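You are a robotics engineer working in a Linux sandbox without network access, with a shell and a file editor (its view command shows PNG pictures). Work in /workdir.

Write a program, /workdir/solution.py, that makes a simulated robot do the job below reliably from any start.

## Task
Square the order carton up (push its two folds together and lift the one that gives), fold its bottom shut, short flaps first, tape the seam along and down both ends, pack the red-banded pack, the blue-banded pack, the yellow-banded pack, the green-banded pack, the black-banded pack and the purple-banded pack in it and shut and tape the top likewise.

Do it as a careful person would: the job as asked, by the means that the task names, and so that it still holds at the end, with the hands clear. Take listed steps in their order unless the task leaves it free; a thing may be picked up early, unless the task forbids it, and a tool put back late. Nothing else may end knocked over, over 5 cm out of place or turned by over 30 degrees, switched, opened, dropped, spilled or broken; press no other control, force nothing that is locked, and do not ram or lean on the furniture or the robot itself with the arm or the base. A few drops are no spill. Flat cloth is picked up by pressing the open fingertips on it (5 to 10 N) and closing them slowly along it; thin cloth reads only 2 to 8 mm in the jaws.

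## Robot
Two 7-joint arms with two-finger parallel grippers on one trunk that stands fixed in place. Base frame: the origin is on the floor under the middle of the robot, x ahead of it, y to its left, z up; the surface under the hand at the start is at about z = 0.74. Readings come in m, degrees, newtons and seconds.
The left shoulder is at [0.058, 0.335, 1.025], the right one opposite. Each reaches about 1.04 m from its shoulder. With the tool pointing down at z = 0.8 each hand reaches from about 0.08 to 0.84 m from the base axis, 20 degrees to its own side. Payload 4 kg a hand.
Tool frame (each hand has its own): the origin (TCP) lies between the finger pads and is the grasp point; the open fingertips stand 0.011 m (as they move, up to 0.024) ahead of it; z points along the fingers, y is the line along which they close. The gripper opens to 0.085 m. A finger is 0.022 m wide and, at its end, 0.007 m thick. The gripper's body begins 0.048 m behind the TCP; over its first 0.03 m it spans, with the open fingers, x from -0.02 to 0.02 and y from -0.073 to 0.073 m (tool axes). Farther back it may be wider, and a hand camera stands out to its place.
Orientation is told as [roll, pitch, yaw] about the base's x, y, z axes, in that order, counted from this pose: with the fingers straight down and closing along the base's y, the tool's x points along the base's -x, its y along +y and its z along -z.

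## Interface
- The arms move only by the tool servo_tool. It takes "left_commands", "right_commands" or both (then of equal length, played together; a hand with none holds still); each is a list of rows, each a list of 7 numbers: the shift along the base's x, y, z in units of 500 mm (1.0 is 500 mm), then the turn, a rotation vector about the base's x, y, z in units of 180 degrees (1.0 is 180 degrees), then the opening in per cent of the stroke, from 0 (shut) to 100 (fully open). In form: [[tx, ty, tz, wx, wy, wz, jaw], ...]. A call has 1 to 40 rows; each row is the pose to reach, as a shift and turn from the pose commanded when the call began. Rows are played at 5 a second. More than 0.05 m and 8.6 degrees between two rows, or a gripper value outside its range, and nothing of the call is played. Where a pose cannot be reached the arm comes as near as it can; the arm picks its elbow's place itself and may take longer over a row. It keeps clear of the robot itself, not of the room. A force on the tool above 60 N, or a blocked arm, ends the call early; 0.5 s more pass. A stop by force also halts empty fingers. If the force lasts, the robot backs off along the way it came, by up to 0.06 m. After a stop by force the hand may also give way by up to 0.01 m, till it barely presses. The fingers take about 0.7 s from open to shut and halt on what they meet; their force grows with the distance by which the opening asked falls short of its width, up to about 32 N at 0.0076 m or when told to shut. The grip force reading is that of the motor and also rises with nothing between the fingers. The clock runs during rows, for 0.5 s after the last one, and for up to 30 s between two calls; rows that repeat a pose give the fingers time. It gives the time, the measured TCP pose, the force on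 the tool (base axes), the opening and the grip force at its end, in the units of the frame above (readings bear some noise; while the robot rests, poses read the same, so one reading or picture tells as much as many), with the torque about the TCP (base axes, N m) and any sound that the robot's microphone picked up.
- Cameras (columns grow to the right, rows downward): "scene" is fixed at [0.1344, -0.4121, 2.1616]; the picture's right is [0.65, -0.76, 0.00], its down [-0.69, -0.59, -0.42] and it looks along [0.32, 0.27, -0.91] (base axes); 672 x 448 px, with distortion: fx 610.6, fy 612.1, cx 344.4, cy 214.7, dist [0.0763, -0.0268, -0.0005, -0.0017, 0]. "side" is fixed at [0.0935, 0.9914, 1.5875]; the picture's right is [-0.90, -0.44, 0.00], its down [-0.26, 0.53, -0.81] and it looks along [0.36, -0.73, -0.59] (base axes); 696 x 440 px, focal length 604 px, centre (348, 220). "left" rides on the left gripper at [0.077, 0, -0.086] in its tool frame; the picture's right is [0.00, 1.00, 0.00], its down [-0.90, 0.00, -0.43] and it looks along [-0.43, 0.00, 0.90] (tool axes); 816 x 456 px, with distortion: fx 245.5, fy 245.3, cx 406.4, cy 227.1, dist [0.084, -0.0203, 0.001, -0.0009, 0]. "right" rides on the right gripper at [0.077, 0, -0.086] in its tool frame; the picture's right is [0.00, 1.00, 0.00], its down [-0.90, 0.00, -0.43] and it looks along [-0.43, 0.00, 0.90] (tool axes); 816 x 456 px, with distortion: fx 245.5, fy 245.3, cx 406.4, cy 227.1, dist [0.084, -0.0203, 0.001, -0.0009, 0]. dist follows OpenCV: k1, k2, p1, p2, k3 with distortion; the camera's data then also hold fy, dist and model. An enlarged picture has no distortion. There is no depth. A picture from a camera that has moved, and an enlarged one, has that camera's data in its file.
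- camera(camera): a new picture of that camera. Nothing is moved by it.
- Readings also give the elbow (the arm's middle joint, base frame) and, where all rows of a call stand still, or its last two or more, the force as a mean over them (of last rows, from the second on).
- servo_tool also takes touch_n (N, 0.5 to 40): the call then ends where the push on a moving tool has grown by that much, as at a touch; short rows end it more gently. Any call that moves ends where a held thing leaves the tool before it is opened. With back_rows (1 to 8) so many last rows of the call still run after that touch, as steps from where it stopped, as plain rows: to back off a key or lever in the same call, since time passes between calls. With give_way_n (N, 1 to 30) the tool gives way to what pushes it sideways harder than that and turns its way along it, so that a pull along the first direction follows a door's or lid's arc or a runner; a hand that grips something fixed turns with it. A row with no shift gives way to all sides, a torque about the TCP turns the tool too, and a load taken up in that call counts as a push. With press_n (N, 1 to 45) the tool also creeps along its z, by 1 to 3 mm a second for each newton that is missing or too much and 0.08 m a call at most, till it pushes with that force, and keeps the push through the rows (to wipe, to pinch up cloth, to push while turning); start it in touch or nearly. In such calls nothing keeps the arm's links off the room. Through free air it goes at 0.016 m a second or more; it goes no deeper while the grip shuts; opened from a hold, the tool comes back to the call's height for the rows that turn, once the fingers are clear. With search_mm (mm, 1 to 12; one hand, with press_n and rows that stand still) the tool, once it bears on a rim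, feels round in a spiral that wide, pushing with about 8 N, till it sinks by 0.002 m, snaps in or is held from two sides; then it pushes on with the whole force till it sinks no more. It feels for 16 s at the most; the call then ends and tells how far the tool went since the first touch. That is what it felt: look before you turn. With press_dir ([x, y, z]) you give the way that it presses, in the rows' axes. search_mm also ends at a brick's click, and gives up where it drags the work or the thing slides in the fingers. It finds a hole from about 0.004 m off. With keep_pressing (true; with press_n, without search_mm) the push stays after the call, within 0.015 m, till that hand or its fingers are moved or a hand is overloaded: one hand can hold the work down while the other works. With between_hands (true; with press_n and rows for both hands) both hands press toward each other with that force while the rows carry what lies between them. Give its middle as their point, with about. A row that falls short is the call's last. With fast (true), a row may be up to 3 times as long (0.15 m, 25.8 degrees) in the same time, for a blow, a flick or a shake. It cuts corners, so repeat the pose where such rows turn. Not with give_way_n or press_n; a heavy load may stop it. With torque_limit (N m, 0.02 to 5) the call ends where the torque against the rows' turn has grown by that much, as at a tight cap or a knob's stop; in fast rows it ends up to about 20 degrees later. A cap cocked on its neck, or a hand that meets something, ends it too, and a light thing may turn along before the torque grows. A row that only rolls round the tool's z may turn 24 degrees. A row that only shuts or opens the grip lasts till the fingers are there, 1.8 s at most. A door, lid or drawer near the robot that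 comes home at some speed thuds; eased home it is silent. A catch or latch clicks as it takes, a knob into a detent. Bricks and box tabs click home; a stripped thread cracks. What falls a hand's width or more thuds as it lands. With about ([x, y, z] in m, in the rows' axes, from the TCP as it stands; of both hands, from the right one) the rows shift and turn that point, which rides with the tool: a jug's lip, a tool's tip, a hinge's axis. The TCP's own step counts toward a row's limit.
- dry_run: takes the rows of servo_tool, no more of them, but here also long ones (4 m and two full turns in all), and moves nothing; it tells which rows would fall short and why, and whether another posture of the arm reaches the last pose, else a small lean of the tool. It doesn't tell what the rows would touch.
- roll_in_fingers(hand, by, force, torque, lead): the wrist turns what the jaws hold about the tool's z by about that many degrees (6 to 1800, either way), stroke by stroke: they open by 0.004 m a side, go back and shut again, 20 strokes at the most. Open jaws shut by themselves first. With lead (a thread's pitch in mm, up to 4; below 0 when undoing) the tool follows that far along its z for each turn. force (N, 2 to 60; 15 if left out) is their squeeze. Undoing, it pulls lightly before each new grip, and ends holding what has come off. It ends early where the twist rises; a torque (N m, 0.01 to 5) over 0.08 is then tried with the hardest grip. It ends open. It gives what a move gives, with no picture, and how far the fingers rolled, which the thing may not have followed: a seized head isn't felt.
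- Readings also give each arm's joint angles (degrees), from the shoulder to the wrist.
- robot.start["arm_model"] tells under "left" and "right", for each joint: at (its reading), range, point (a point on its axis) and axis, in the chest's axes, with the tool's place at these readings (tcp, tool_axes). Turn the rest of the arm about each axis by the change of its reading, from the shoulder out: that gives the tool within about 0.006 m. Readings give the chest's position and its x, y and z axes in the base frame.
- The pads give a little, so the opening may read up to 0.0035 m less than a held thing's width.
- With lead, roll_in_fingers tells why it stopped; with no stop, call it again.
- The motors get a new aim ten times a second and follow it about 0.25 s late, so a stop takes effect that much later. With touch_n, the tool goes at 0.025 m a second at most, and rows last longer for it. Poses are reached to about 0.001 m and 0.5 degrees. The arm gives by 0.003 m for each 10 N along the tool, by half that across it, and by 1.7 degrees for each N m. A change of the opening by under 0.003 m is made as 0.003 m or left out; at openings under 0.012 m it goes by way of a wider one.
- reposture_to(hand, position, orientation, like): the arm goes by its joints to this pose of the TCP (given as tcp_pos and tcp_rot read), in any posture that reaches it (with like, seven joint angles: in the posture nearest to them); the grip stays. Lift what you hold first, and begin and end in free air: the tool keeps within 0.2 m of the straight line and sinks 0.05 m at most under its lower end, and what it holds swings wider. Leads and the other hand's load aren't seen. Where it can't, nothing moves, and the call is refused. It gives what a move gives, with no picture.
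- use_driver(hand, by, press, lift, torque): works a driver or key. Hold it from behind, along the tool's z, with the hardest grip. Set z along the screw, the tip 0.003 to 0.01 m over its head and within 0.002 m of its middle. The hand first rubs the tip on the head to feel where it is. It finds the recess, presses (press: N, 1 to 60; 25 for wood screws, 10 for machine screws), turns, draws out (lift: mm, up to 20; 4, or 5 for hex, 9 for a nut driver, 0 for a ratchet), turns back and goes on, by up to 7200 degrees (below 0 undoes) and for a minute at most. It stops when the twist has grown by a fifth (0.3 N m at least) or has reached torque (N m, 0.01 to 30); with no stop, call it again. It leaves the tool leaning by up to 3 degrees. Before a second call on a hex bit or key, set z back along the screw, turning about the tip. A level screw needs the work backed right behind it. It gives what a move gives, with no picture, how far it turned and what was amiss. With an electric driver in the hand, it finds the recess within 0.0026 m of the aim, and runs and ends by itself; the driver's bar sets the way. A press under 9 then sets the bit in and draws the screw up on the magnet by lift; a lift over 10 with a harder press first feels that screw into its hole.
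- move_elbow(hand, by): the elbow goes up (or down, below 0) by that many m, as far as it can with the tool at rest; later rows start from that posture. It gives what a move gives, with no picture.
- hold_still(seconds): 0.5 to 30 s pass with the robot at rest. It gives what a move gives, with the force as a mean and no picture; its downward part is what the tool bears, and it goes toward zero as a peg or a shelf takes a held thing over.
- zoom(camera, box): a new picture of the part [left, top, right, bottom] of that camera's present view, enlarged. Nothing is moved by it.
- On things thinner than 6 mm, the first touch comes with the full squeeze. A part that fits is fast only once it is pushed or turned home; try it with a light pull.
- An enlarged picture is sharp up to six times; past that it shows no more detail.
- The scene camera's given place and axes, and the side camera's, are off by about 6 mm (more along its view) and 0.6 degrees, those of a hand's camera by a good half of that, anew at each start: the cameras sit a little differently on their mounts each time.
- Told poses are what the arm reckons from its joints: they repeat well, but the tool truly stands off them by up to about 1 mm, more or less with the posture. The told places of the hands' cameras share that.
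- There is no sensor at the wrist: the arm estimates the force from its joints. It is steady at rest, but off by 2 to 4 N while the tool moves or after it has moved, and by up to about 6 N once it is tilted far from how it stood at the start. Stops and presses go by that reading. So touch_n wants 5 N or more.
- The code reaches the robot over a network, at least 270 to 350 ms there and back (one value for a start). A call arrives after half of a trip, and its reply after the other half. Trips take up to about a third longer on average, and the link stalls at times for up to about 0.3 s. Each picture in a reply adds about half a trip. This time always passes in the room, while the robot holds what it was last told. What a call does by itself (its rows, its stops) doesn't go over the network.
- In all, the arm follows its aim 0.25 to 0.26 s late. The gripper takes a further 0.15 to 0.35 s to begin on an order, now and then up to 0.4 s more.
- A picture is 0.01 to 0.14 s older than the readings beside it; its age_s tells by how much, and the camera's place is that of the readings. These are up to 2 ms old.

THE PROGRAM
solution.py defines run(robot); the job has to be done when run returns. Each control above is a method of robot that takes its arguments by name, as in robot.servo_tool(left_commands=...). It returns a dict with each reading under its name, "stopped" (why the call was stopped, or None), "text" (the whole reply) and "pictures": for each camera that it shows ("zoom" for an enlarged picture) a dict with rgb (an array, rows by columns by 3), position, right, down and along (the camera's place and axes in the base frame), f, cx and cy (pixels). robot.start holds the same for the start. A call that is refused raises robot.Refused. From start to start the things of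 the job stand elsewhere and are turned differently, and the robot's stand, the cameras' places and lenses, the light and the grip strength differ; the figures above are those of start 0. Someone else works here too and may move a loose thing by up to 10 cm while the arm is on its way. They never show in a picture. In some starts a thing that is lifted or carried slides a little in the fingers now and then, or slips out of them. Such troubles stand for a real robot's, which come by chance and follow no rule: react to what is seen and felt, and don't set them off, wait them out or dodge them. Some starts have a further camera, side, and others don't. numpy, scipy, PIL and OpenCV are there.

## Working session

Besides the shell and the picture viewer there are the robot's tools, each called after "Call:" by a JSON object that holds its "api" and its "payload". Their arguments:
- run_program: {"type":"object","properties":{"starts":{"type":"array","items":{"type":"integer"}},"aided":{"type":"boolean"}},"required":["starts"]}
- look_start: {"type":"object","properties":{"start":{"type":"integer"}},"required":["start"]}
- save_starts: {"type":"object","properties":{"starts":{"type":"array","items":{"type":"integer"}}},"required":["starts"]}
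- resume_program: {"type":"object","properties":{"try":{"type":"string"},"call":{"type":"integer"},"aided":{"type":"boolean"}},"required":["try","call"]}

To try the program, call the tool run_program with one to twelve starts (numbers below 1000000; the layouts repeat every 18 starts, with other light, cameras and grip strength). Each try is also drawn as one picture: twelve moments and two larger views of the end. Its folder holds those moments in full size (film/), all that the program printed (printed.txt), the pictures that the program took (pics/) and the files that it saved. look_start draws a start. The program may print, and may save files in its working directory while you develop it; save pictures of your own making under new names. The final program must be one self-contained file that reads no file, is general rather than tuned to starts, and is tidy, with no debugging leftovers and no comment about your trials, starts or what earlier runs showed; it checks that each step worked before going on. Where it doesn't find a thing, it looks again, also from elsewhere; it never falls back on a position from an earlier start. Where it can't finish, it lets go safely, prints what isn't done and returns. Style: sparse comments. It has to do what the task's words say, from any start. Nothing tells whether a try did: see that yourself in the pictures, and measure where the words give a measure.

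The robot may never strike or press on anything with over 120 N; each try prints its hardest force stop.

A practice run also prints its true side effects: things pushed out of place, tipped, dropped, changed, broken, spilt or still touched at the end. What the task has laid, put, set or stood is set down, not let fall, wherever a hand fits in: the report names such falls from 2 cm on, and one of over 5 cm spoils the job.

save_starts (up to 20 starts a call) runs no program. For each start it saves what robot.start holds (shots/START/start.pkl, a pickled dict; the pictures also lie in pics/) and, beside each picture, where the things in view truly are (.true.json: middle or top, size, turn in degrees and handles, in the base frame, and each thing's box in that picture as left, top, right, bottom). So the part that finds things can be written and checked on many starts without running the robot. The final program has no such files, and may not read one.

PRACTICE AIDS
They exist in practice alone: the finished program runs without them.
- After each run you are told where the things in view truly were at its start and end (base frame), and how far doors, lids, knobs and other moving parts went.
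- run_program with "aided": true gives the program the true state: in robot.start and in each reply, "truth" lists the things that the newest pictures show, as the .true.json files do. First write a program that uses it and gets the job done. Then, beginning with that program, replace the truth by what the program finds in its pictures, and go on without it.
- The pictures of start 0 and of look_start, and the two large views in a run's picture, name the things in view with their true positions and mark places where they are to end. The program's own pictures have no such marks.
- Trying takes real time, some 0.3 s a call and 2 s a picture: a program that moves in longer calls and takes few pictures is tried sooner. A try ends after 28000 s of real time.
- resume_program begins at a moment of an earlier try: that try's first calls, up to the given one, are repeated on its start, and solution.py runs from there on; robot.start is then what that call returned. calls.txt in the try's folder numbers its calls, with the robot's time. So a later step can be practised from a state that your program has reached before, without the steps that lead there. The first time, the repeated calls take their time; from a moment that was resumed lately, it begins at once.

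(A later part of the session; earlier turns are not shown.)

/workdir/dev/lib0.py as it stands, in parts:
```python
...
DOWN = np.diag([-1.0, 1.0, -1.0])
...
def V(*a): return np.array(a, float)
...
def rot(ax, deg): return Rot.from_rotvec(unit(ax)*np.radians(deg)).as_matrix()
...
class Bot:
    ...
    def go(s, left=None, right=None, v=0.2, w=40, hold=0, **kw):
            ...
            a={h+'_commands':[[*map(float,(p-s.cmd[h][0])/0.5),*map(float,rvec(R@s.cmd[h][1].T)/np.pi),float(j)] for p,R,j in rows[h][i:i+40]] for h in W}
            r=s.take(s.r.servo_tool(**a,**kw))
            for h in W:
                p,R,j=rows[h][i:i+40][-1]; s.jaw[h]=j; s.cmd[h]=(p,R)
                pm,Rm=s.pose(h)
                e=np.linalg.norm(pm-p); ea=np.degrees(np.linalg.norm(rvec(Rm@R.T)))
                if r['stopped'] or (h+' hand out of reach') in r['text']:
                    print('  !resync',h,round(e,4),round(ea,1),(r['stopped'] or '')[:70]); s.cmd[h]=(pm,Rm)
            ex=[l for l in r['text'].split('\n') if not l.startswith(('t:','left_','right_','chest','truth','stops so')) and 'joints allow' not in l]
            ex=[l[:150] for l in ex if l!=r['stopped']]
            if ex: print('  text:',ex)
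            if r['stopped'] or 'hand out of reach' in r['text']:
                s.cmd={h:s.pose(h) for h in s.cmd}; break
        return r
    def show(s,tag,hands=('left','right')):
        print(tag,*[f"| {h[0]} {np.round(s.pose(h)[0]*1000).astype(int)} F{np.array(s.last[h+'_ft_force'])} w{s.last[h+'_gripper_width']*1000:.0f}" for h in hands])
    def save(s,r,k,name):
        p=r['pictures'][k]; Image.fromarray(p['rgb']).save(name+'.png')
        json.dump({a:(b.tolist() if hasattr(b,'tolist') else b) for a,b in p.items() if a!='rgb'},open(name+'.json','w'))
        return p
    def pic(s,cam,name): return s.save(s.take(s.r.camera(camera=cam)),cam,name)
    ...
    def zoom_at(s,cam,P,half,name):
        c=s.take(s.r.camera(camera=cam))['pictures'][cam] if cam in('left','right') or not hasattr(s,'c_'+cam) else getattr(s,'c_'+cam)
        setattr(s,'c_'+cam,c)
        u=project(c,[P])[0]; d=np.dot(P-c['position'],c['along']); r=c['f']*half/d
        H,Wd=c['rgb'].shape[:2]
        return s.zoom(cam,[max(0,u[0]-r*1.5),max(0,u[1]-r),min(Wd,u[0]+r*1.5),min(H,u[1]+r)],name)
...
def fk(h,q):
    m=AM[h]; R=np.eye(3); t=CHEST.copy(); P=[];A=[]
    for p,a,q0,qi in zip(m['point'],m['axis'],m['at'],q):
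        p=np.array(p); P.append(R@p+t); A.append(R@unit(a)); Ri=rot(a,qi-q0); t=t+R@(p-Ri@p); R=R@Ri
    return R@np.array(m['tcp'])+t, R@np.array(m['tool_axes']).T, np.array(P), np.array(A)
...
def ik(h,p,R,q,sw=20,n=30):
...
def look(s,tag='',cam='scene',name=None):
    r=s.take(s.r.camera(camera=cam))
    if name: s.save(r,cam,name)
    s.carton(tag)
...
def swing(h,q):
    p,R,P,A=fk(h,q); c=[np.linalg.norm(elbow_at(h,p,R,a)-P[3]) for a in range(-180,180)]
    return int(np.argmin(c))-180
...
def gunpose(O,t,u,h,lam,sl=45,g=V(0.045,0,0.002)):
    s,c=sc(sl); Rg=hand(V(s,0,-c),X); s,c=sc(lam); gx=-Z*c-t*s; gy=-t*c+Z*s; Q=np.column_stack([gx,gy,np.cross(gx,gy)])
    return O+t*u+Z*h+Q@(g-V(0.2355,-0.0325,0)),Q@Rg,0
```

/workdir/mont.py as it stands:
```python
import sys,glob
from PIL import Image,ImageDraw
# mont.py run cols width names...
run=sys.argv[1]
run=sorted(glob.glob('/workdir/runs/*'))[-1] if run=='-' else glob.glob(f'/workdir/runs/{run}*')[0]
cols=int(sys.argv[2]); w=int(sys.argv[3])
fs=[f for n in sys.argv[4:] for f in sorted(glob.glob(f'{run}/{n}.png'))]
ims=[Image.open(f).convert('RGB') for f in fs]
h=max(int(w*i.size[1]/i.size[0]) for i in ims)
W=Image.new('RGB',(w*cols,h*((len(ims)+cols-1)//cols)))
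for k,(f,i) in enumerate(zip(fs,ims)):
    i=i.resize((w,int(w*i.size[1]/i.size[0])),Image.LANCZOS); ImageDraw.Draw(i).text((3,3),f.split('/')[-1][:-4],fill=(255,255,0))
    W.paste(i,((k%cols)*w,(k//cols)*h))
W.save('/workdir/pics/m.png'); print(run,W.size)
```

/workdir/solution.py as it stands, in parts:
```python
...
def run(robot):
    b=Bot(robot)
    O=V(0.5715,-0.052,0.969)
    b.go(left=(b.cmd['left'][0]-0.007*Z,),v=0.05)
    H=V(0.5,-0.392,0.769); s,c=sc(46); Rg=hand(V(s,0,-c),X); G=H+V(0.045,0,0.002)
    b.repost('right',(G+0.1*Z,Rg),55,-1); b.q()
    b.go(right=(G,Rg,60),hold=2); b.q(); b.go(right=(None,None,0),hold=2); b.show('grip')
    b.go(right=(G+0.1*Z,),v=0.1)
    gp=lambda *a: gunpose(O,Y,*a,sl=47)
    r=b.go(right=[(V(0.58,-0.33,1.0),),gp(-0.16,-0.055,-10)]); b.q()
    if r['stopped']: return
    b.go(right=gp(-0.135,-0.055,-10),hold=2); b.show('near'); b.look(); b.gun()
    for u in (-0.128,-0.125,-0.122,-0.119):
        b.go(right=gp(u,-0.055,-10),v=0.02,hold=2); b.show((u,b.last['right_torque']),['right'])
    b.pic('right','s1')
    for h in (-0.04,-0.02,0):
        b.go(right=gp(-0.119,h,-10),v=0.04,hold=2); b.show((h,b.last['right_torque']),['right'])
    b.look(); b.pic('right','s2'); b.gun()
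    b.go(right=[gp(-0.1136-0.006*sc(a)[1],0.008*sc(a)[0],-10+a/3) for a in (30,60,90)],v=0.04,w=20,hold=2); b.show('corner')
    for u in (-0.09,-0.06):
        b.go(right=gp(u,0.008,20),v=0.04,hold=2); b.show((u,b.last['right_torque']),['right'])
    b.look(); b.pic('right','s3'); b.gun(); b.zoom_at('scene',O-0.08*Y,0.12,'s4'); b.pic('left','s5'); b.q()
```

Call:
{"api": "resume_program", "payload": {"try": "020_start0", "call": 117, "aided": true}}

```text
start 0: the program ran to its end; ended at 222 s after 26 calls; force stops 0; side effects: order carton back bottom is still touched; order carton front bottom is still touched; picture: runs/023_start0/film.png
truly, at the start (base frame, m): order carton middle [0.595, 0.02, 0.742], turned -90.0 degrees; red-banded pack middle [0.457, 0.276, 0.765], turned 0.0 degrees; order carton inside top [0.533, 0.02, 0.833], turned -90.0 degrees; blue-banded pack middle [0.542, 0.276, 0.765], turned 0.0 degrees; yellow-banded pack middle [0.627, 0.276, 0.765], turned 0.0 degrees; green-banded pack middle [0.712, 0.276, 0.765], turned 0.0 degrees; black-banded pack middle [0.515, -0.51, 0.765], turned 90.0 degrees; purple-banded pack middle [0.725, -0.51, 0.765], turned 90.0 degrees; order carton back bottom flap middle [0.481, -0.16, 0.752], turned to 0.0 degrees (shut 90.0, open 0.0); order carton back wall middle [0.595, -0.16, 0.752], turned to 178.0 degrees (shut 90.0, open 0.0); red tape gun middle [0.594, -0.374, 0.769], turned 0.0 degrees; order carton left bottom flap middle [0.485, 0.04, 0.749], turned to 0.0 degrees (shut 90.0, open 0.0); order carton left wall middle [0.595, 0.04, 0.749], turned to 2.0 degrees (shut 90.0, open 0.0); order carton front bottom flap middle [0.481, 0.02, 0.742], turned to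 0.0 degrees (shut 90.0, open 0.0); order carton back top flap middle [0.709, -0.16, 0.752], turned to 0.0 degrees (shut 90.0, open 0.0); order carton left top flap middle [0.705, 0.04, 0.749], turned to 0.0 degrees (shut 90.0, open 0.0)
truly, at the end (base frame, m): order carton middle [0.48, -0.053, 0.899], turned -90.0 degrees; red-banded pack middle [0.457, 0.276, 0.765], turned 0.0 degrees; order carton inside top [0.572, -0.052, 0.961], turned -90.0 degrees; blue-banded pack middle [0.542, 0.276, 0.765], turned 0.0 degrees; yellow-banded pack middle [0.627, 0.276, 0.765], turned 0.0 degrees; green-banded pack middle [0.712, 0.276, 0.765], turned 0.0 degrees; black-banded pack middle [0.515, -0.51, 0.765], turned 90.0 degrees; purple-banded pack middle [0.725, -0.51, 0.765], turned 90.0 degrees; order carton left bottom flap middle [0.571, 0.013, 0.963], turned to 89.6 degrees (shut 90.0, open 0.0); order carton left wall middle [0.572, 0.059, 0.899], turned to 89.5 degrees (shut 90.0, open 0.0); order carton back bottom flap middle [0.618, -0.054, 0.971], turned to 85.2 degrees (shut 90.0, open 0.0); order carton front bottom flap middle [0.526, -0.052, 0.969], turned to 87.2 degrees (shut 90.0, open 0.0); order carton back wall middle [0.664, -0.054, 0.899], turned to 90.5 degrees (shut 90.0, open 0.0); order carton right bottom flap middle [0.572, -0.119, 0.964], turned to 89.6 degrees (shut 90.0, open 0.0); order carton left top flap middle [0.572, 0.059, 0.789], turned to 0.0 degrees (shut 90.0, open 0.0); order carton right wall middle [0.572, -0.165, 0.899], turned to 89.5 degrees (shut 90.0, open 0.0)
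truly, parts that move: order carton back bottom flap turns from 90 (shut) to 0 (open) degrees: 0 at the start, 0 to 90.3 on the way, 85.2 at the end; order carton back wall turns from 90 (shut) to 0 (open) degrees: 178 at the start, 90.5 to 178 on the way, 90.5 at the end; order carton left bottom flap turns from 90 (shut) to 0 (open) degrees: 0 at the start, 0 to 90 on the way, 89.6 at the end; order carton left wall turns from 90 (shut) to 0 (open) degrees: 2 at the start, 2 to 89.5 on the way, 89.5 at the end; order carton front bottom flap turns from 90 (shut) to 0 (open) degrees: 0 at the start, 0 to 90.3 on the way, 87.2 at the end; order carton back top flap turns from 90 (shut) to 0 (open) degrees: 0 at the start, 0 to 2.9 on the way, 2.9 at the end; order carton left top flap turns from 90 (shut) to 0 (open) degrees: 0 at the start, 0 to 0 on the way, 0 at the end; order carton right wall turns from 90 (shut) to 0 (open) degrees: 89.3 at the start, 89.3 to 89.5 on the way, 89.5 at the end
  q r [-58  53 -68 138 -42 -48  70] sw 50
  !resync right 0.0602 0.4 stopped in row 3 (right hand): the arm was blocked; the commanded pose
  text: ['the right upper arm leant on something, up to 31 N']
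  q r [-54  58 -61 138 -33 -53  65] sw 50
grip | l [573  42 986] F[3.4 2.  5.4] w87 | r [ 545 -394  832] F[-1.3 -0.8  0. ] w0
  q r [-68  19 -89 111  44  30 132] sw 26
near | l [573  42 986] F[3.8 1.9 5.3] w87 | r [ 569 -252 1097] F[-1.  -1.5 -0.3] w0
  C  [0.48, -0.052, 0.899] -90.0 90 bbf=85.2 btf=2.9 bw=90.5 fbf=87.2 lbf=89.6 lw=89.5 rbf=89.6 rw=89.5
  G [0.594, -0.374, 0.769] 0.0 0 [0.5, -0.392, 0.769] tq [0.23, -0.29, 0.38]
(-0.128, [-0.23, -0.54, -0.21]) | r [ 570 -245 1096] F[-3.2  1.5 -0.7] w0
(-0.125, [-0.1, -0.23, 0.12]) | r [ 570 -242 1096] F[-0.9  0.7  0. ] w0
(-0.122, [0.05, -0.31, 0.16]) | r [ 569 -239 1096] F[-2.2 -0.5 -0.1] w0
(-0.119, [-0.07, -0.19, 0.11]) | r [ 570 -236 1097] F[-0.3  0.6 -0.6] w0
(-0.04, [0.08, -0.16, 0.05]) | r [ 570 -236 1111] F[-0.7 -0.3 -0.7] w0
(-0.02, [0.04, -0.3, -0.17]) | r [ 569 -236 1131] F[-1.1  1.3 -1. ] w0
(0, [0.15, -0.32, 0.1]) | r [ 569 -236 1151] F[-1.4 -0.1 -0.9] w0
  C  [0.48, -0.052, 0.899] -90.0 90 bbf=85.2 btf=2.9 bw=90.5 fbf=87.2 lbf=89.6 lw=89.5 rbf=89.6 rw=89.5
  G [0.594, -0.374, 0.769] 0.0 0 [0.5, -0.392, 0.769] tq [0.15, -0.32, 0.1]
corner | l [573  42 986] F[3.9 1.4 5.3] w87 | r [ 569 -131 1167] F[-2.2 -0.5  1.1] w0
(-0.09, [0.06, -0.02, 0.31]) | r [ 570 -108 1167] F[-2.  -0.3  0.9] w0
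(-0.06, [0.02, -0.19, 0.12]) | r [ 569  -78 1167] F[-0.3 -0.8 -0.2] w0
  C  [0.48, -0.052, 0.899] -90.0 90 bbf=85.2 btf=2.9 bw=90.5 fbf=87.2 lbf=89.6 lw=89.5 rbf=89.6 rw=89.5
  G [0.594, -0.374, 0.769] 0.0 0 [0.5, -0.392, 0.769] tq [0.02, -0.19, 0.12]
  q r [ 13  28 -58  78  70  87 116] sw 31
```

```bash
cd /workdir && python3 mont.py - 3 600 's?'
```

```text
/workdir/runs/023_start0 (1800, 800)
```

View /workdir/pics/m.png

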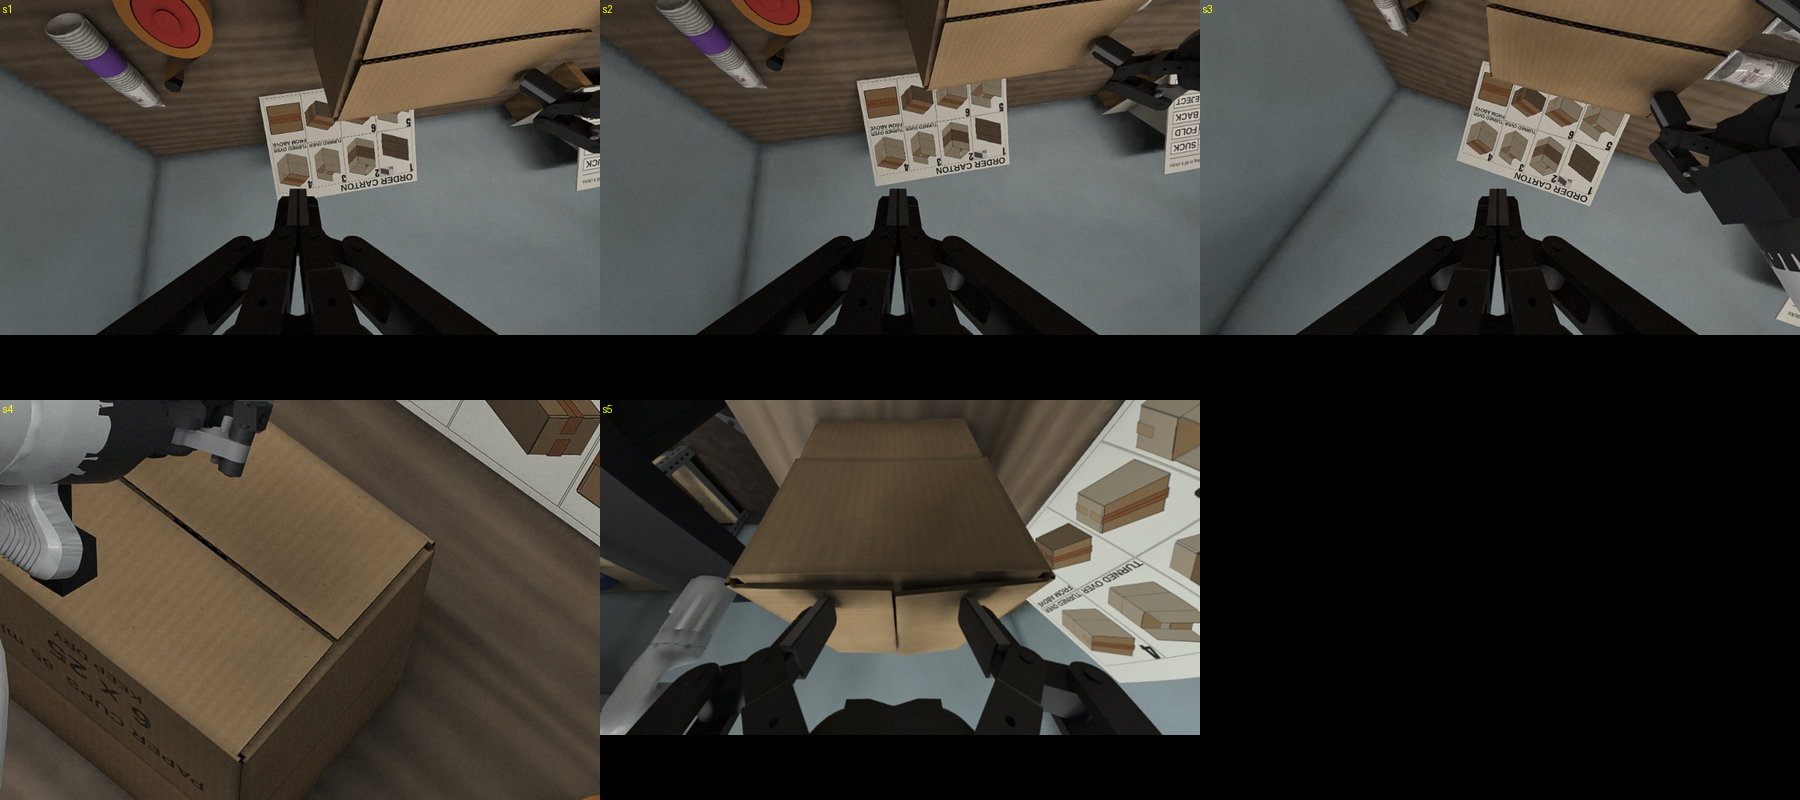

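```bash
cd /workdir && sed -i "s/b.repost('right',(G+0.1\*Z,Rg),55,-1)/b.repost('right',(G+0.1*Z,Rg),30,-1)/; /b.go(left=(b.cmd\['left'\]\[0\]-0.007\*Z,),v=0.05)/d" solution.py
```

```text
(no output)
```

Call:
{"api": "resume_program", "payload": {"try": "020_start0", "call": 117, "aided": true}}

```text
start 0: the program ran to its end; ended at 219 s after 25 calls; force stops 0; side effects: order carton back bottom is still touched; order carton front bottom is still touched; order gun is still touched; picture: runs/024_start0/film.png
truly, at the start (base frame, m): order carton middle [0.595, 0.02, 0.742], turned -90.0 degrees; red-banded pack middle [0.457, 0.276, 0.765], turned 0.0 degrees; order carton inside top [0.533, 0.02, 0.833], turned -90.0 degrees; blue-banded pack middle [0.542, 0.276, 0.765], turned 0.0 degrees; yellow-banded pack middle [0.627, 0.276, 0.765], turned 0.0 degrees; green-banded pack middle [0.712, 0.276, 0.765], turned 0.0 degrees; black-banded pack middle [0.515, -0.51, 0.765], turned 90.0 degrees; purple-banded pack middle [0.725, -0.51, 0.765], turned 90.0 degrees; order carton back bottom flap middle [0.481, -0.16, 0.752], turned to 0.0 degrees (shut 90.0, open 0.0); order carton back wall middle [0.595, -0.16, 0.752], turned to 178.0 degrees (shut 90.0, open 0.0); red tape gun middle [0.594, -0.374, 0.769], turned 0.0 degrees; order carton left bottom flap middle [0.485, 0.04, 0.749], turned to 0.0 degrees (shut 90.0, open 0.0); order carton left wall middle [0.595, 0.04, 0.749], turned to 2.0 degrees (shut 90.0, open 0.0); order carton front bottom flap middle [0.481, 0.02, 0.742], turned to 0.0 degrees (shut 90.0, open 0.0); order carton back top flap middle [0.709, -0.16, 0.752], turned to 0.0 degrees (shut 90.0, open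 0.0); order carton left top flap middle [0.705, 0.04, 0.749], turned to 0.0 degrees (shut 90.0, open 0.0)
truly, at the end (base frame, m): order carton middle [0.476, -0.051, 0.899], turned -92.0 degrees; red-banded pack middle [0.457, 0.276, 0.765], turned 0.0 degrees; order carton inside top [0.568, -0.054, 0.961], turned -92.0 degrees; blue-banded pack middle [0.542, 0.276, 0.765], turned 0.0 degrees; yellow-banded pack middle [0.627, 0.276, 0.765], turned 0.0 degrees; green-banded pack middle [0.712, 0.276, 0.765], turned 0.0 degrees; black-banded pack middle [0.515, -0.51, 0.765], turned 90.0 degrees; purple-banded pack middle [0.725, -0.51, 0.765], turned 90.0 degrees; order carton left bottom flap middle [0.57, 0.013, 0.963], turned to 90.0 degrees (shut 90.0, open 0.0); red tape gun middle [0.582, -0.108, 1.135], turned -92.0 degrees; order carton left wall middle [0.571, 0.059, 0.899], turned to 90.6 degrees (shut 90.0, open 0.0); order carton back bottom flap middle [0.614, -0.053, 0.967], turned to 90.3 degrees (shut 90.0, open 0.0); order carton front bottom flap middle [0.522, -0.053, 0.967], turned to 90.3 degrees (shut 90.0, open 0.0); order carton back wall middle [0.66, -0.054, 0.899], turned to 89.4 degrees (shut 90.0, open 0.0); order carton right bottom flap middle [0.565, -0.119, 0.963], turned to 90.0 degrees (shut 90.0, open 0.0); order carton left top flap middle [0.571, 0.059, 0.789], turned to 0.0 degrees (shut 90.0, open 0.0)
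truly, parts that move: order carton back bottom flap turns from 90 (shut) to 0 (open) degrees: 0 at the start, 0 to 90.3 on the way, 90.3 at the end; order carton back wall turns from 90 (shut) to 0 (open) degrees: 178 at the start, 89.3 to 178 on the way, 89.4 at the end; order carton left bottom flap turns from 90 (shut) to 0 (open) degrees: 0 at the start, 0 to 90 on the way, 90 at the end; order carton left wall turns from 90 (shut) to 0 (open) degrees: 2 at the start, 2 to 90.7 on the way, 90.6 at the end; order carton front bottom flap turns from 90 (shut) to 0 (open) degrees: 0 at the start, 0 to 90.3 on the way, 90.3 at the end; order carton back top flap turns from 90 (shut) to 0 (open) degrees: 0 at the start, 0 to 0 on the way, 0 at the end; order carton left top flap turns from 90 (shut) to 0 (open) degrees: 0 at the start, 0 to 0 on the way, 0 at the end; order carton right wall turns from 90 (shut) to 0 (open) degrees: 89.3 at the start, 89.3 to 90.7 on the way, 90.7 at the end
  q r [-47  39 -46 138 -23 -36  44] sw 28
  q r [-42  60 -39 139 -12 -56  44] sw 35
grip | l [572  41 982] F[ 2.3  1.4 18. ] w87 | r [ 545 -392  771] F[-0.3 -0.6  2.3] w22
  q r [-43   3 -46 112 -14  19 178] sw 3
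near | l [571  41 982] F[ 2.2  0.4 18.2] w87 | r [ 574 -250 1103] F[-1.1 -1.2  4.8] w42
  C  [0.474, -0.052, 0.899] -92.0 90 bbf=90.3 bw=89.3 fbf=90.3 lbf=90.0 lw=90.7 rbf=90.0 rw=90.7
  G [0.584, -0.239, 1.061] 89.0 90 [0.583, -0.283, 1.145] tq [1.31, -0.37, -0.02]
(-0.128, [1.35, -0.32, 0.18]) | r [ 574 -243 1103] F[ 0.5 -1.7  6.6] w42
(-0.125, [1.24, -0.2, 0.27]) | r [ 574 -240 1103] F[-1.5 -1.5  6.2] w42
(-0.122, [0.9, -0.52, -0.03]) | r [ 574 -238 1103] F[-3.5 -0.3  5.6] w42
(-0.119, [0.96, -0.36, 0.08]) | r [ 573 -234 1103] F[-1.1  0.1  5.4] w42
(-0.04, [0.9, -0.02, -0.19]) | r [ 571 -235 1113] F[-0.8  0.4  3.2] w38
(-0.02, [0.61, -0.11, 0.04]) | r [ 571 -235 1132] F[-1.1  0.9  0. ] w29
(0, [0.18, -0.11, 0.05]) | r [ 570 -236 1150] F[-1.2 -0.4 -5.1] w22
  C  [0.475, -0.052, 0.899] -92.0 90 bbf=90.3 bw=89.4 fbf=90.3 lbf=90.0 lw=90.6 rbf=90.0 rw=90.7
  G [0.581, -0.247, 1.108] 95.0 89 [0.583, -0.247, 1.203] tq [0.18, -0.11, 0.05]
corner | l [572  41 982] F[ 2.4  0.4 17.7] w87 | r [ 570 -130 1167] F[-2.3 -0.2 -3.2] w22
(-0.09, [0.59, 0.12, 0.37]) | r [ 570 -108 1167] F[-1.3 -2.  -3.2] w22
(-0.06, [0.25, -0.03, 0.2]) | r [ 570  -78 1167] F[-1.8 -0.9 -3.7] w22
  C  [0.476, -0.051, 0.899] -92.0 90 bbf=90.3 bw=89.4 fbf=90.3 lbf=90.0 lw=90.6 rbf=90.0 rw=90.7
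  G [0.582, -0.108, 1.135] -92.0 89 [0.583, -0.06, 1.217] tq [0.25, -0.03, 0.2]
  q r [ 20  24 -44  78  64  80 118] sw 22
```

```bash
cd /workdir && python3 mont.py - 3 600 's?'; sed -n '117,126p' runs/024_start0/calls.txt
```

```text
/workdir/runs/024_start0 (1800, 800)
117 171.7 s servo_tool
118 178.9 s reposture_to
119 180.8 s servo_tool
120 182.9 s servo_tool
121 185.5 s servo_tool
122 191.9 s servo_tool
123 193.4 s servo_tool
124 193.7 s camera
125 195.6 s servo_tool
126 197.0 s servo_tool
```

View /workdir/pics/m.png

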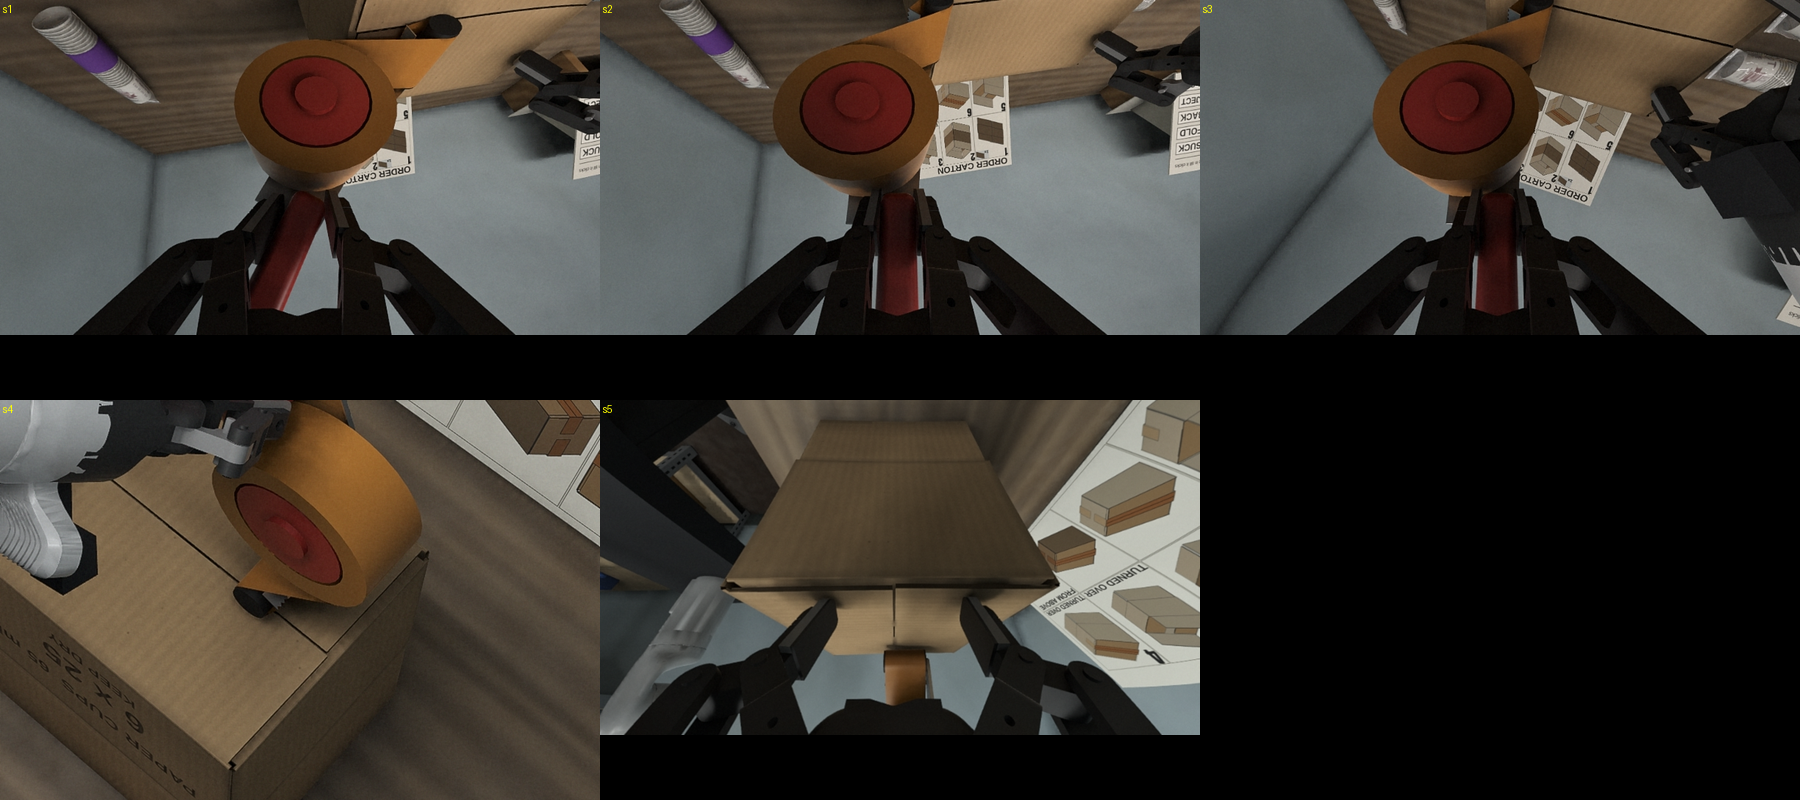

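```bash
cd /workdir && ./mk <<'E'
def run(robot):
    b=Bot(robot)
    O=V(0.5715,-0.052,0.969)
    gp=lambda *a: gunpose(O,Y,*a,sl=47)
    r=b.go(right=[(V(0.58,-0.3,1.2),),gp(-0.18,0.05,0)]); b.q()
    if r['stopped']: return
    b.go(right=[gp(-0.16,-0.055,-5),gp(-0.135,-0.055,-5)],hold=2); b.show('near'); b.look(); b.gun()
    def sh(t): print(t,b.last['right_ft_force'],b.last['right_torque'][0],b.last['right_gripper_width'])
    for u in (-0.126,-0.122,-0.118,-0.112):
        b.go(right=gp(u,-0.055,-5),v=0.02,hold=2); sh(u)
    b.pic('right','s1')
    for h in (-0.04,-0.02,0):
        b.go(right=gp(-0.114,h,-5),v=0.04,hold=2); sh(h)
    b.pic('right','s2'); b.gun()
    b.go(right=[gp(-0.114,0.006,5),gp(-0.105,0.007,15)],v=0.04,w=20,hold=2); sh('corner')
    for u in (-0.09,-0.06):
        b.go(right=gp(u,0.007,15),v=0.04,hold=2); sh(u)
    b.look(); b.gun(); b.zoom_at('scene',O-0.08*Y,0.12,'s4'); b.q()
E
```

```text
(no output)
```

Call:
{"api": "resume_program", "payload": {"try": "024_start0", "call": 121, "aided": true}}

```text
start 0: the program ran to its end; ended at 219 s after 18 calls; force stops 0; side effects: order carton back bottom is still touched; order carton front bottom is still touched; order gun is still touched; picture: runs/025_start0/film.png
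truly, at the start (base frame, m): order carton middle [0.595, 0.02, 0.742], turned -90.0 degrees; red-banded pack middle [0.457, 0.276, 0.765], turned 0.0 degrees; order carton inside top [0.533, 0.02, 0.833], turned -90.0 degrees; blue-banded pack middle [0.542, 0.276, 0.765], turned 0.0 degrees; yellow-banded pack middle [0.627, 0.276, 0.765], turned 0.0 degrees; green-banded pack middle [0.712, 0.276, 0.765], turned 0.0 degrees; black-banded pack middle [0.515, -0.51, 0.765], turned 90.0 degrees; purple-banded pack middle [0.725, -0.51, 0.765], turned 90.0 degrees; order carton back bottom flap middle [0.481, -0.16, 0.752], turned to 0.0 degrees (shut 90.0, open 0.0); order carton back wall middle [0.595, -0.16, 0.752], turned to 178.0 degrees (shut 90.0, open 0.0); red tape gun middle [0.594, -0.374, 0.769], turned 0.0 degrees; order carton left bottom flap middle [0.485, 0.04, 0.749], turned to 0.0 degrees (shut 90.0, open 0.0); order carton left wall middle [0.595, 0.04, 0.749], turned to 2.0 degrees (shut 90.0, open 0.0); order carton front bottom flap middle [0.481, 0.02, 0.742], turned to 0.0 degrees (shut 90.0, open 0.0); order carton back top flap middle [0.709, -0.16, 0.752], turned to 0.0 degrees (shut 90.0, open 0.0); order carton left top flap middle [0.705, 0.04, 0.749], turned to 0.0 degrees (shut 90.0, open 0.0)
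truly, at the end (base frame, m): order carton middle [0.48, -0.052, 0.899], turned -90.0 degrees; red-banded pack middle [0.457, 0.276, 0.765], turned 0.0 degrees; order carton inside top [0.572, -0.052, 0.961], turned -90.0 degrees; blue-banded pack middle [0.542, 0.276, 0.765], turned 0.0 degrees; yellow-banded pack middle [0.627, 0.276, 0.765], turned 0.0 degrees; green-banded pack middle [0.712, 0.276, 0.765], turned 0.0 degrees; black-banded pack middle [0.515, -0.51, 0.765], turned 90.0 degrees; purple-banded pack middle [0.725, -0.51, 0.765], turned 90.0 degrees; order carton left bottom flap middle [0.571, 0.014, 0.963], turned to 90.0 degrees (shut 90.0, open 0.0); red tape gun middle [0.571, -0.124, 1.13], turned -90.0 degrees; order carton left wall middle [0.571, 0.059, 0.899], turned to 89.4 degrees (shut 90.0, open 0.0); order carton front bottom flap middle [0.525, -0.052, 0.967], turned to 90.3 degrees (shut 90.0, open 0.0); order carton back bottom flap middle [0.618, -0.053, 0.967], turned to 90.3 degrees (shut 90.0, open 0.0); order carton back wall middle [0.663, -0.053, 0.899], turned to 90.6 degrees (shut 90.0, open 0.0); order carton right bottom flap middle [0.572, -0.119, 0.963], turned to 90.0 degrees (shut 90.0, open 0.0); order carton left top flap middle [0.571, 0.059, 0.789], turned to 0.0 degrees (shut 90.0, open 0.0)
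truly, parts that move: order carton back bottom flap turns from 90 (shut) to 0 (open) degrees: 0 at the start, 0 to 90.3 on the way, 90.3 at the end; order carton back wall turns from 90 (shut) to 0 (open) degrees: 178 at the start, 90.5 to 178 on the way, 90.6 at the end; order carton left bottom flap turns from 90 (shut) to 0 (open) degrees: 0 at the start, 0 to 90 on the way, 90 at the end; order carton left wall turns from 90 (shut) to 0 (open) degrees: 2 at the start, 2 to 89.5 on the way, 89.4 at the end; order carton front bottom flap turns from 90 (shut) to 0 (open) degrees: 0 at the start, 0 to 90.3 on the way, 90.3 at the end; order carton back top flap turns from 90 (shut) to 0 (open) degrees: 0 at the start, 0 to 0 on the way, 0 at the end; order carton left top flap turns from 90 (shut) to 0 (open) degrees: 0 at the start, 0 to 0 on the way, 0 at the end; order carton right wall turns from 90 (shut) to 0 (open) degrees: 89.3 at the start, 89.3 to 89.5 on the way, 89.4 at the end
  q r [ 25  -2  13  93  12  46 163] sw 1
near | l [572  42 982] F[ 2.6  1.4 18. ] w87 | r [ 570 -236 1102] F[-1.  -0.3 -4.3] w22
  C  [0.48, -0.052, 0.899] -90.0 90 bbf=90.3 bw=90.6 fbf=90.3 lbf=90.0 lw=89.4 rbf=90.0 rw=89.4
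  G [0.572, -0.25, 1.051] 92.0 90 [0.572, -0.241, 1.146] tq [0.17, -0.23, 0.3]
-0.126 [-2.9, 0.3, -4.4] -0.19 0.0221
-0.122 [-1.3, -2.0, -4.1] -0.43 0.0221
  text: ['heard: rip']
-0.118 [-0.8, -4.8, -3.8] -0.55 0.0221
-0.112 [-0.6, -6.4, -2.9] -1.0 0.0221
-0.04 [-1.0, -4.8, -4.9] -0.75 0.0221
  text: ['heard: rip']
-0.02 [-2.1, -4.2, -6.1] -0.66 0.0221
  text: ['heard: rip']
0 [-2.0, -4.0, -2.8] -0.82 0.0221
  G [0.572, -0.234, 1.107] 95.0 90 [0.572, -0.222, 1.201] tq [-0.82, -0.17, -0.01]
  text: ['heard: rip']
corner [-0.1, -0.8, 3.7] 0.21 0.0221
  text: ['heard: rip']
-0.09 [-0.9, -0.3, 3.3] -0.17 0.0221
  text: ['heard: rip']
-0.06 [-1.5, -1.8, 4.2] 0.05 0.0221
  C  [0.48, -0.052, 0.899] -90.0 90 bbf=90.3 bw=90.6 fbf=90.3 lbf=90.0 lw=89.4 rbf=90.0 rw=89.4
  G [0.571, -0.124, 1.13] -90.0 90 [0.571, -0.083, 1.216] tq [0.05, -0.15, 0.41]
  q r [ 45  15   1  83  43  63 128] sw 1
```

```bash
cd /workdir && python3 mont.py - 3 560 's?'
```

```text
/workdir/runs/025_start0 (1680, 373)
```

View /workdir/pics/m.png

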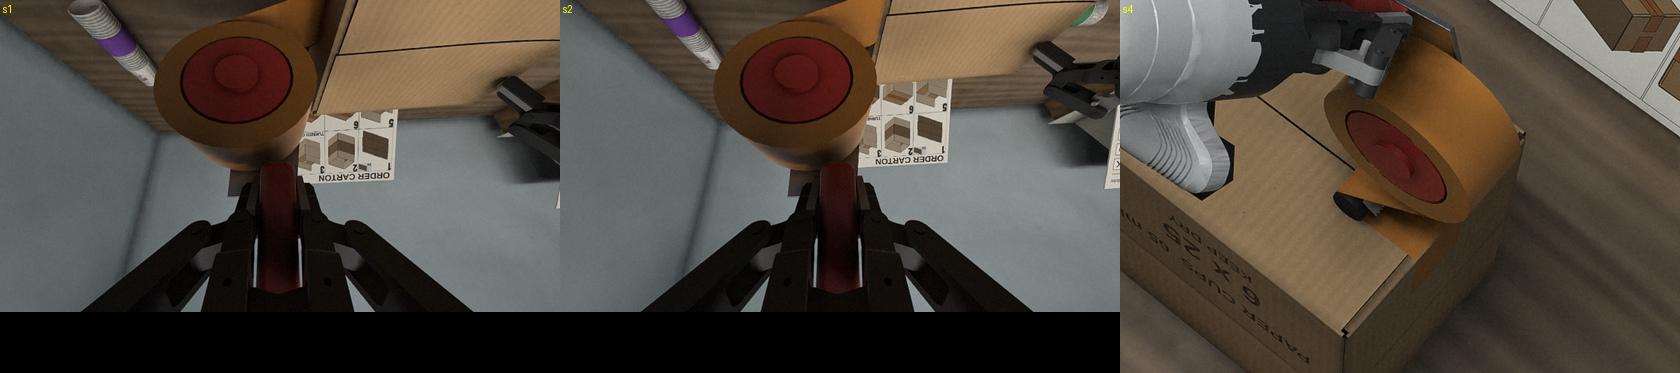

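```bash
cd /workdir
./mk <<'E'
def run(robot):
    b=Bot(robot); rng=np.random.default_rng(1); D=[]
    def rec(n): D.append([n,b.last['t']]+list(b.last['left_joint angles'])+list(b.last['right_joint angles']))
    rec(0)
    cur={h:V(*b.cmd[h][0],0,0,0) for h in b.cmd}
    for k in range(26):
        tg={h:V(rng.uniform(0.4,0.62),sg*rng.uniform(0.17,0.33),rng.uniform(0.92,1.12),-sg*rng.uniform(-15,60),rng.uniform(-40,10),rng.uniform(20,250)) for h,sg in (('left',1),('right',-1))}
        m=(1,4,10)[k%3]; N=40//m
        for i in range(m):
            W={h:[] for h in tg}
            for j in range(N):
                for h in tg:
                    x=cur[h]+(tg[h]-cur[h])*(i*N+j+1)/40
                    W[h].append((x[:3],rot(X,x[3])@rot(Y,x[4])@rot(Z,x[5])@DOWN))
            r=b.go(**W,v=0.24,w=42); rec(-1 if r['stopped'] or 'out of reach' in r['text'] else N)
        cur=tg
        if k%6==0: b.go(left=(),right=(),hold=10); rec(10)
    np.save('ik.npy',np.array(D)); print(r['text'][-300:])
E
```

```text
(no output)
```

Call:
{"api": "run_program", "payload": {"starts": [0], "aided": true}}

```text
start 0: the program ran to its end; ended at 328 s after 130 calls; force stops 0; side effects: none; picture: runs/026_start0/film.png
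truly, at the start (base frame, m): order carton middle [0.595, 0.02, 0.742], turned -90.0 degrees; red-banded pack middle [0.457, 0.276, 0.765], turned 0.0 degrees; order carton inside top [0.533, 0.02, 0.833], turned -90.0 degrees; blue-banded pack middle [0.542, 0.276, 0.765], turned 0.0 degrees; yellow-banded pack middle [0.627, 0.276, 0.765], turned 0.0 degrees; green-banded pack middle [0.712, 0.276, 0.765], turned 0.0 degrees; black-banded pack middle [0.515, -0.51, 0.765], turned 90.0 degrees; purple-banded pack middle [0.725, -0.51, 0.765], turned 90.0 degrees; order carton back bottom flap middle [0.481, -0.16, 0.752], turned to 0.0 degrees (shut 90.0, open 0.0); order carton back wall middle [0.595, -0.16, 0.752], turned to 178.0 degrees (shut 90.0, open 0.0); red tape gun middle [0.594, -0.374, 0.769], turned 0.0 degrees; order carton left bottom flap middle [0.485, 0.04, 0.749], turned to 0.0 degrees (shut 90.0, open 0.0); order carton left wall middle [0.595, 0.04, 0.749], turned to 2.0 degrees (shut 90.0, open 0.0); order carton front bottom flap middle [0.481, 0.02, 0.742], turned to 0.0 degrees (shut 90.0, open 0.0); order carton back top flap middle [0.709, -0.16, 0.752], turned to 0.0 degrees (shut 90.0, open 0.0); order carton left top flap middle [0.705, 0.04, 0.749], turned to 0.0 degrees (shut 90.0, open 0.0)
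truly, at the end (base frame, m): order carton middle [0.595, 0.02, 0.742], turned -90.0 degrees; red-banded pack middle [0.457, 0.276, 0.765], turned 0.0 degrees; order carton inside top [0.533, 0.02, 0.833], turned -90.0 degrees; blue-banded pack middle [0.542, 0.276, 0.765], turned 0.0 degrees; yellow-banded pack middle [0.627, 0.276, 0.765], turned 0.0 degrees; green-banded pack middle [0.712, 0.276, 0.765], turned 0.0 degrees; black-banded pack middle [0.515, -0.51, 0.765], turned 90.0 degrees; purple-banded pack middle [0.725, -0.51, 0.765], turned 90.0 degrees; red tape gun middle [0.594, -0.374, 0.769], turned 0.0 degrees; order carton back wall middle [0.595, -0.16, 0.752], turned to 178.0 degrees (shut 90.0, open 0.0); order carton left bottom flap middle [0.485, 0.04, 0.749], turned to 0.0 degrees (shut 90.0, open 0.0); order carton back top flap middle [0.709, -0.16, 0.752], turned to 0.0 degrees (shut 90.0, open 0.0); order carton back bottom flap middle [0.481, -0.16, 0.752], turned to 0.0 degrees (shut 90.0, open 0.0); order carton front bottom flap middle [0.481, 0.02, 0.742], turned to 0.0 degrees (shut 90.0, open 0.0); order carton left wall middle [0.595, 0.04, 0.749], turned to 2.0 degrees (shut 90.0, open 0.0); green hose plug middle [0.475, 0.567, 0.748], turned -180.0 degrees
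truly, parts that move: order carton back bottom flap turns from 90 (shut) to 0 (open) degrees: 0 at the start, 0 to 0 on the way, 0 at the end; order carton back wall turns from 90 (shut) to 0 (open) degrees: 178 at the start, 178 to 178 on the way, 178 at the end; order carton left bottom flap turns from 90 (shut) to 0 (open) degrees: 0 at the start, 0 to 0 on the way, 0 at the end; order carton left wall turns from 90 (shut) to 0 (open) degrees: 2 at the start, 2 to 2 on the way, 2 at the end; order carton front bottom flap turns from 90 (shut) to 0 (open) degrees: 0 at the start, 0 to 0 on the way, 0 at the end; order carton back top flap turns from 90 (shut) to 0 (open) degrees: 0 at the start, 0 to 0 on the way, 0 at the end; order carton left top flap turns from 90 (shut) to 0 (open) degrees: 0 at the start, 0 to 0 on the way, 0 at the end; order carton front top flap turns from 90 (shut) to 0 (open) degrees: 0 at the start, 0 to 0 on the way, 0 at the end
f base, trunk or arm so far: 110 N']
  text: ['hardest press of base, trunk or arm so far: 110 N']
  text: ['hardest press of base, trunk or arm so far: 110 N']
  text: ['hardest press of base, trunk or arm so far: 110 N']
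  text: ['hardest press of base, trunk or arm so far: 110 N']
  text: ['hardest press of base, trunk or arm so far: 110 N']
  text: ['hardest press of base, trunk or arm so far: 110 N']
  text: ['hardest press of base, trunk or arm so far: 110 N']
  text: ['hardest press of base, trunk or arm so far: 110 N']
  text: ['hardest press of base, trunk or arm so far: 110 N']
  text: ['hardest press of base, trunk or arm so far: 110 N']
  text: ['hardest press of base, trunk or arm so far: 110 N']
  text: ['hardest press of base, trunk or arm so far: 110 N']
  text: ['hardest press of base, trunk or arm so far: 110 N']
  text: ['hardest press of base, trunk or arm so far: 110 N']
  text: ['hardest press of base, trunk or arm so far: 110 N']
  text: ['hardest press of base, trunk or arm so far: 110 N']
  text: ['hardest press of base, trunk or arm so far: 110 N']
  text: ['hardest press of base, trunk or arm so far: 110 N']
  text: ['hardest press of base, trunk or arm so far: 110 N']
  text: ['hardest press of base, trunk or arm so far: 110 N']
  text: ['hardest press of base, trunk or arm so far: 110 N']
  text: ['hardest press of base, trunk or arm so far: 110 N']
  text: ['hardest press of base, trunk or arm so far: 110 N']
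  !resync left 0.0011 2.7 stopped in row 4 (right hand): the arm was blocked (upper arm on somet
  !resync right 0.008 4.5 stopped in row 4 (right hand): the arm was blocked (upper arm on somet
  text: ['the right upper arm leant on something, up to 82 N', 'hardest press of base, trunk or arm so far: 110 N']
  text: ['the right upper arm leant on something, up to 67 N', 'hardest press of base, trunk or arm so far: 110 N']
  text: ['hardest press of base, trunk or arm so far: 110 N']
  text: ['hardest press of base, trunk or arm so far: 110 N']
  text: ['hardest press of base, trunk or arm so far: 110 N']
  text: ['hardest press of base, trunk or arm so far: 110 N']
  text: ['hardest press of base, trunk or arm so far: 110 N']
eft joints allow a turn about the tool's z of: [120.0, -230.0]
right joints allow a turn about the tool's z of: [120.0, -260.0]
chest position: [-0.0001, -0.0001, 1.0248]
chest axes: [[1.0, 0.0, 0.0], [0.0, 1.0, 0.0], [0.0, 0.0, 1.0]]
hardest press of base, trunk or arm so far: 110 N
stops so far: 3
```

```bash
cd /workdir && sed -i "s/'truth','stops so'))/'truth','stops so','hardest'))/" dev/lib0.py && cat > dev/fit.py <<'E'
exec(open('dev/lib0.py').read())
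D=np.load('runs/026_start0/ik.npy')
def Jac(h,q):
    pt,Rt,P,A=fk(h,q); return np.vstack([np.cross(A,pt-P).T,A.T]),P
rows=[]
for h,o in (('left',2),('right',9)):
    Q=D[:,o:o+7]
    for i in range(1,len(D)):
        dq=Q[i]-Q[i-1]; qm=(Q[i]+Q[i-1])/2; J,P=Jac(h,qm); n=np.linalg.svd(J)[2][-1]; n*=-np.sign(n[2])
        rows.append((h,i,D[i,0],qm,dq,n))
        if h=='right' and (i<34 or D[i,0]<0): print(i,int(D[i,0]),Q[i].round().astype(int),'sw',swing(h,Q[i]),'ey %.3f'%fk(h,Q[i])[2][3][1],'null %.2f of %.1f'%(n@dq,np.linalg.norm(dq)))
E
python3 dev/fit.py
```

```text
1 -1 [ -20   65 -110   78   71  118  175] sw 93 ey -0.474 null 56.71 of 83.4
2 10 [ -20   65 -110   78   71  117  175] sw 93 ey -0.474 null -0.15 of 0.2
3 -1 [ -20   65 -110   78   71  117  175] sw 93 ey -0.473 null -0.05 of 0.4
4 -1 [ -20   65 -110   78   71  117  175] sw 93 ey -0.474 null -0.03 of 0.2
5 -1 [ -20   65 -110   79   71  117  176] sw 93 ey -0.474 null -0.10 of 0.5
6 -1 [ -20   64 -110   79   71  117  176] sw 92 ey -0.473 null -0.05 of 0.6
7 4 [-55  19 -87 102  22  61  26] sw 26 ey -0.445 null -16.93 of 179.9
8 4 [-56  22 -87 101  20  59  26] sw 30 ey -0.461 null -0.21 of 3.6
9 4 [-56  25 -87 101  19  58  26] sw 34 ey -0.478 null -0.11 of 3.6
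10 4 [-57  27 -86 101  18  56  26] sw 37 ey -0.492 null -0.14 of 3.2
11 4 [-57  30 -86 101  16  55  26] sw 40 ey -0.509 null -0.09 of 3.6
12 4 [-57  33 -85 101  15  54  26] sw 43 ey -0.523 null -0.08 of 3.3
13 4 [-57  36 -85 100  14  52  27] sw 46 ey -0.541 null -0.22 of 4.0
14 4 [-57  39 -85 100  13  51  27] sw 49 ey -0.555 null -0.13 of 3.4
15 4 [-56  42 -84 100  12  50  27] sw 52 ey -0.569 null -0.05 of 3.6
16 4 [-56  46 -84  99  10  49  28] sw 55 ey -0.584 null -0.21 of 3.8
17 40 [-46  25 -68  90   6  59  -8] sw 30 ey -0.460 null 1.05 of 47.6
18 10 [-49  25 -67  91  -3  62 -17] sw 30 ey -0.468 null -0.69 of 13.9
19 10 [-52  27 -67  92 -11  64 -26] sw 31 ey -0.481 null 0.92 of 13.0
20 10 [-53  28 -64  94 -19  68 -35] sw 31 ey -0.491 null -0.77 of 12.9
21 10 [-53  30 -62  96 -25  71 -45] sw 32 ey -0.503 null 0.19 of 12.8
22 4 [-58  29 -63  99 -27  68 -42] sw 30 ey -0.502 null -0.27 of 7.6
23 4 [-62  28 -64 102 -30  65 -38] sw 29 ey -0.501 null -0.15 of 7.6
24 4 [-67  27 -67 105 -31  62 -36] sw 30 ey -0.504 null 1.87 of 7.9
25 4 [-72  26 -69 108 -34  59 -32] sw 29 ey -0.503 null -0.18 of 7.9
26 4 [-77  26 -71 112 -37  56 -28] sw 29 ey -0.505 null -0.29 of 8.7
27 4 [-81  26 -73 114 -40  54 -24] sw 29 ey -0.506 null -0.22 of 7.7
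28 4 [-86  25 -75 118 -43  51 -20] sw 29 ey -0.505 null -0.26 of 8.6
29 4 [-90  26 -78 120 -46  48 -15] sw 30 ey -0.507 null -0.11 of 8.2
30 4 [-94  27 -80 123 -49  45 -11] sw 32 ey -0.511 null -0.19 of 8.2
31 4 [-98  29 -82 126 -52  42  -7] sw 34 ey -0.523 null -0.19 of 8.4
32 40 [ -16   31  -28   67   11   83 -121] sw 18 ey -0.394 null 11.00 of 179.0
33 10 [ -16   31  -28   67   11   83 -121] sw 18 ey -0.394 null -0.06 of 0.2
93 -1 [-86  47 -96 111  12  55 -32] sw 60 ey -0.634 null -0.41 of 1.0
94 -1 [-86  45 -93 112   8  53 -29] sw 57 ey -0.625 null -5.48 of 5.8
124 -1 [-55  62 -74  92  16  58  36] sw 61 ey -0.637 null 0.84 of 13.3
```

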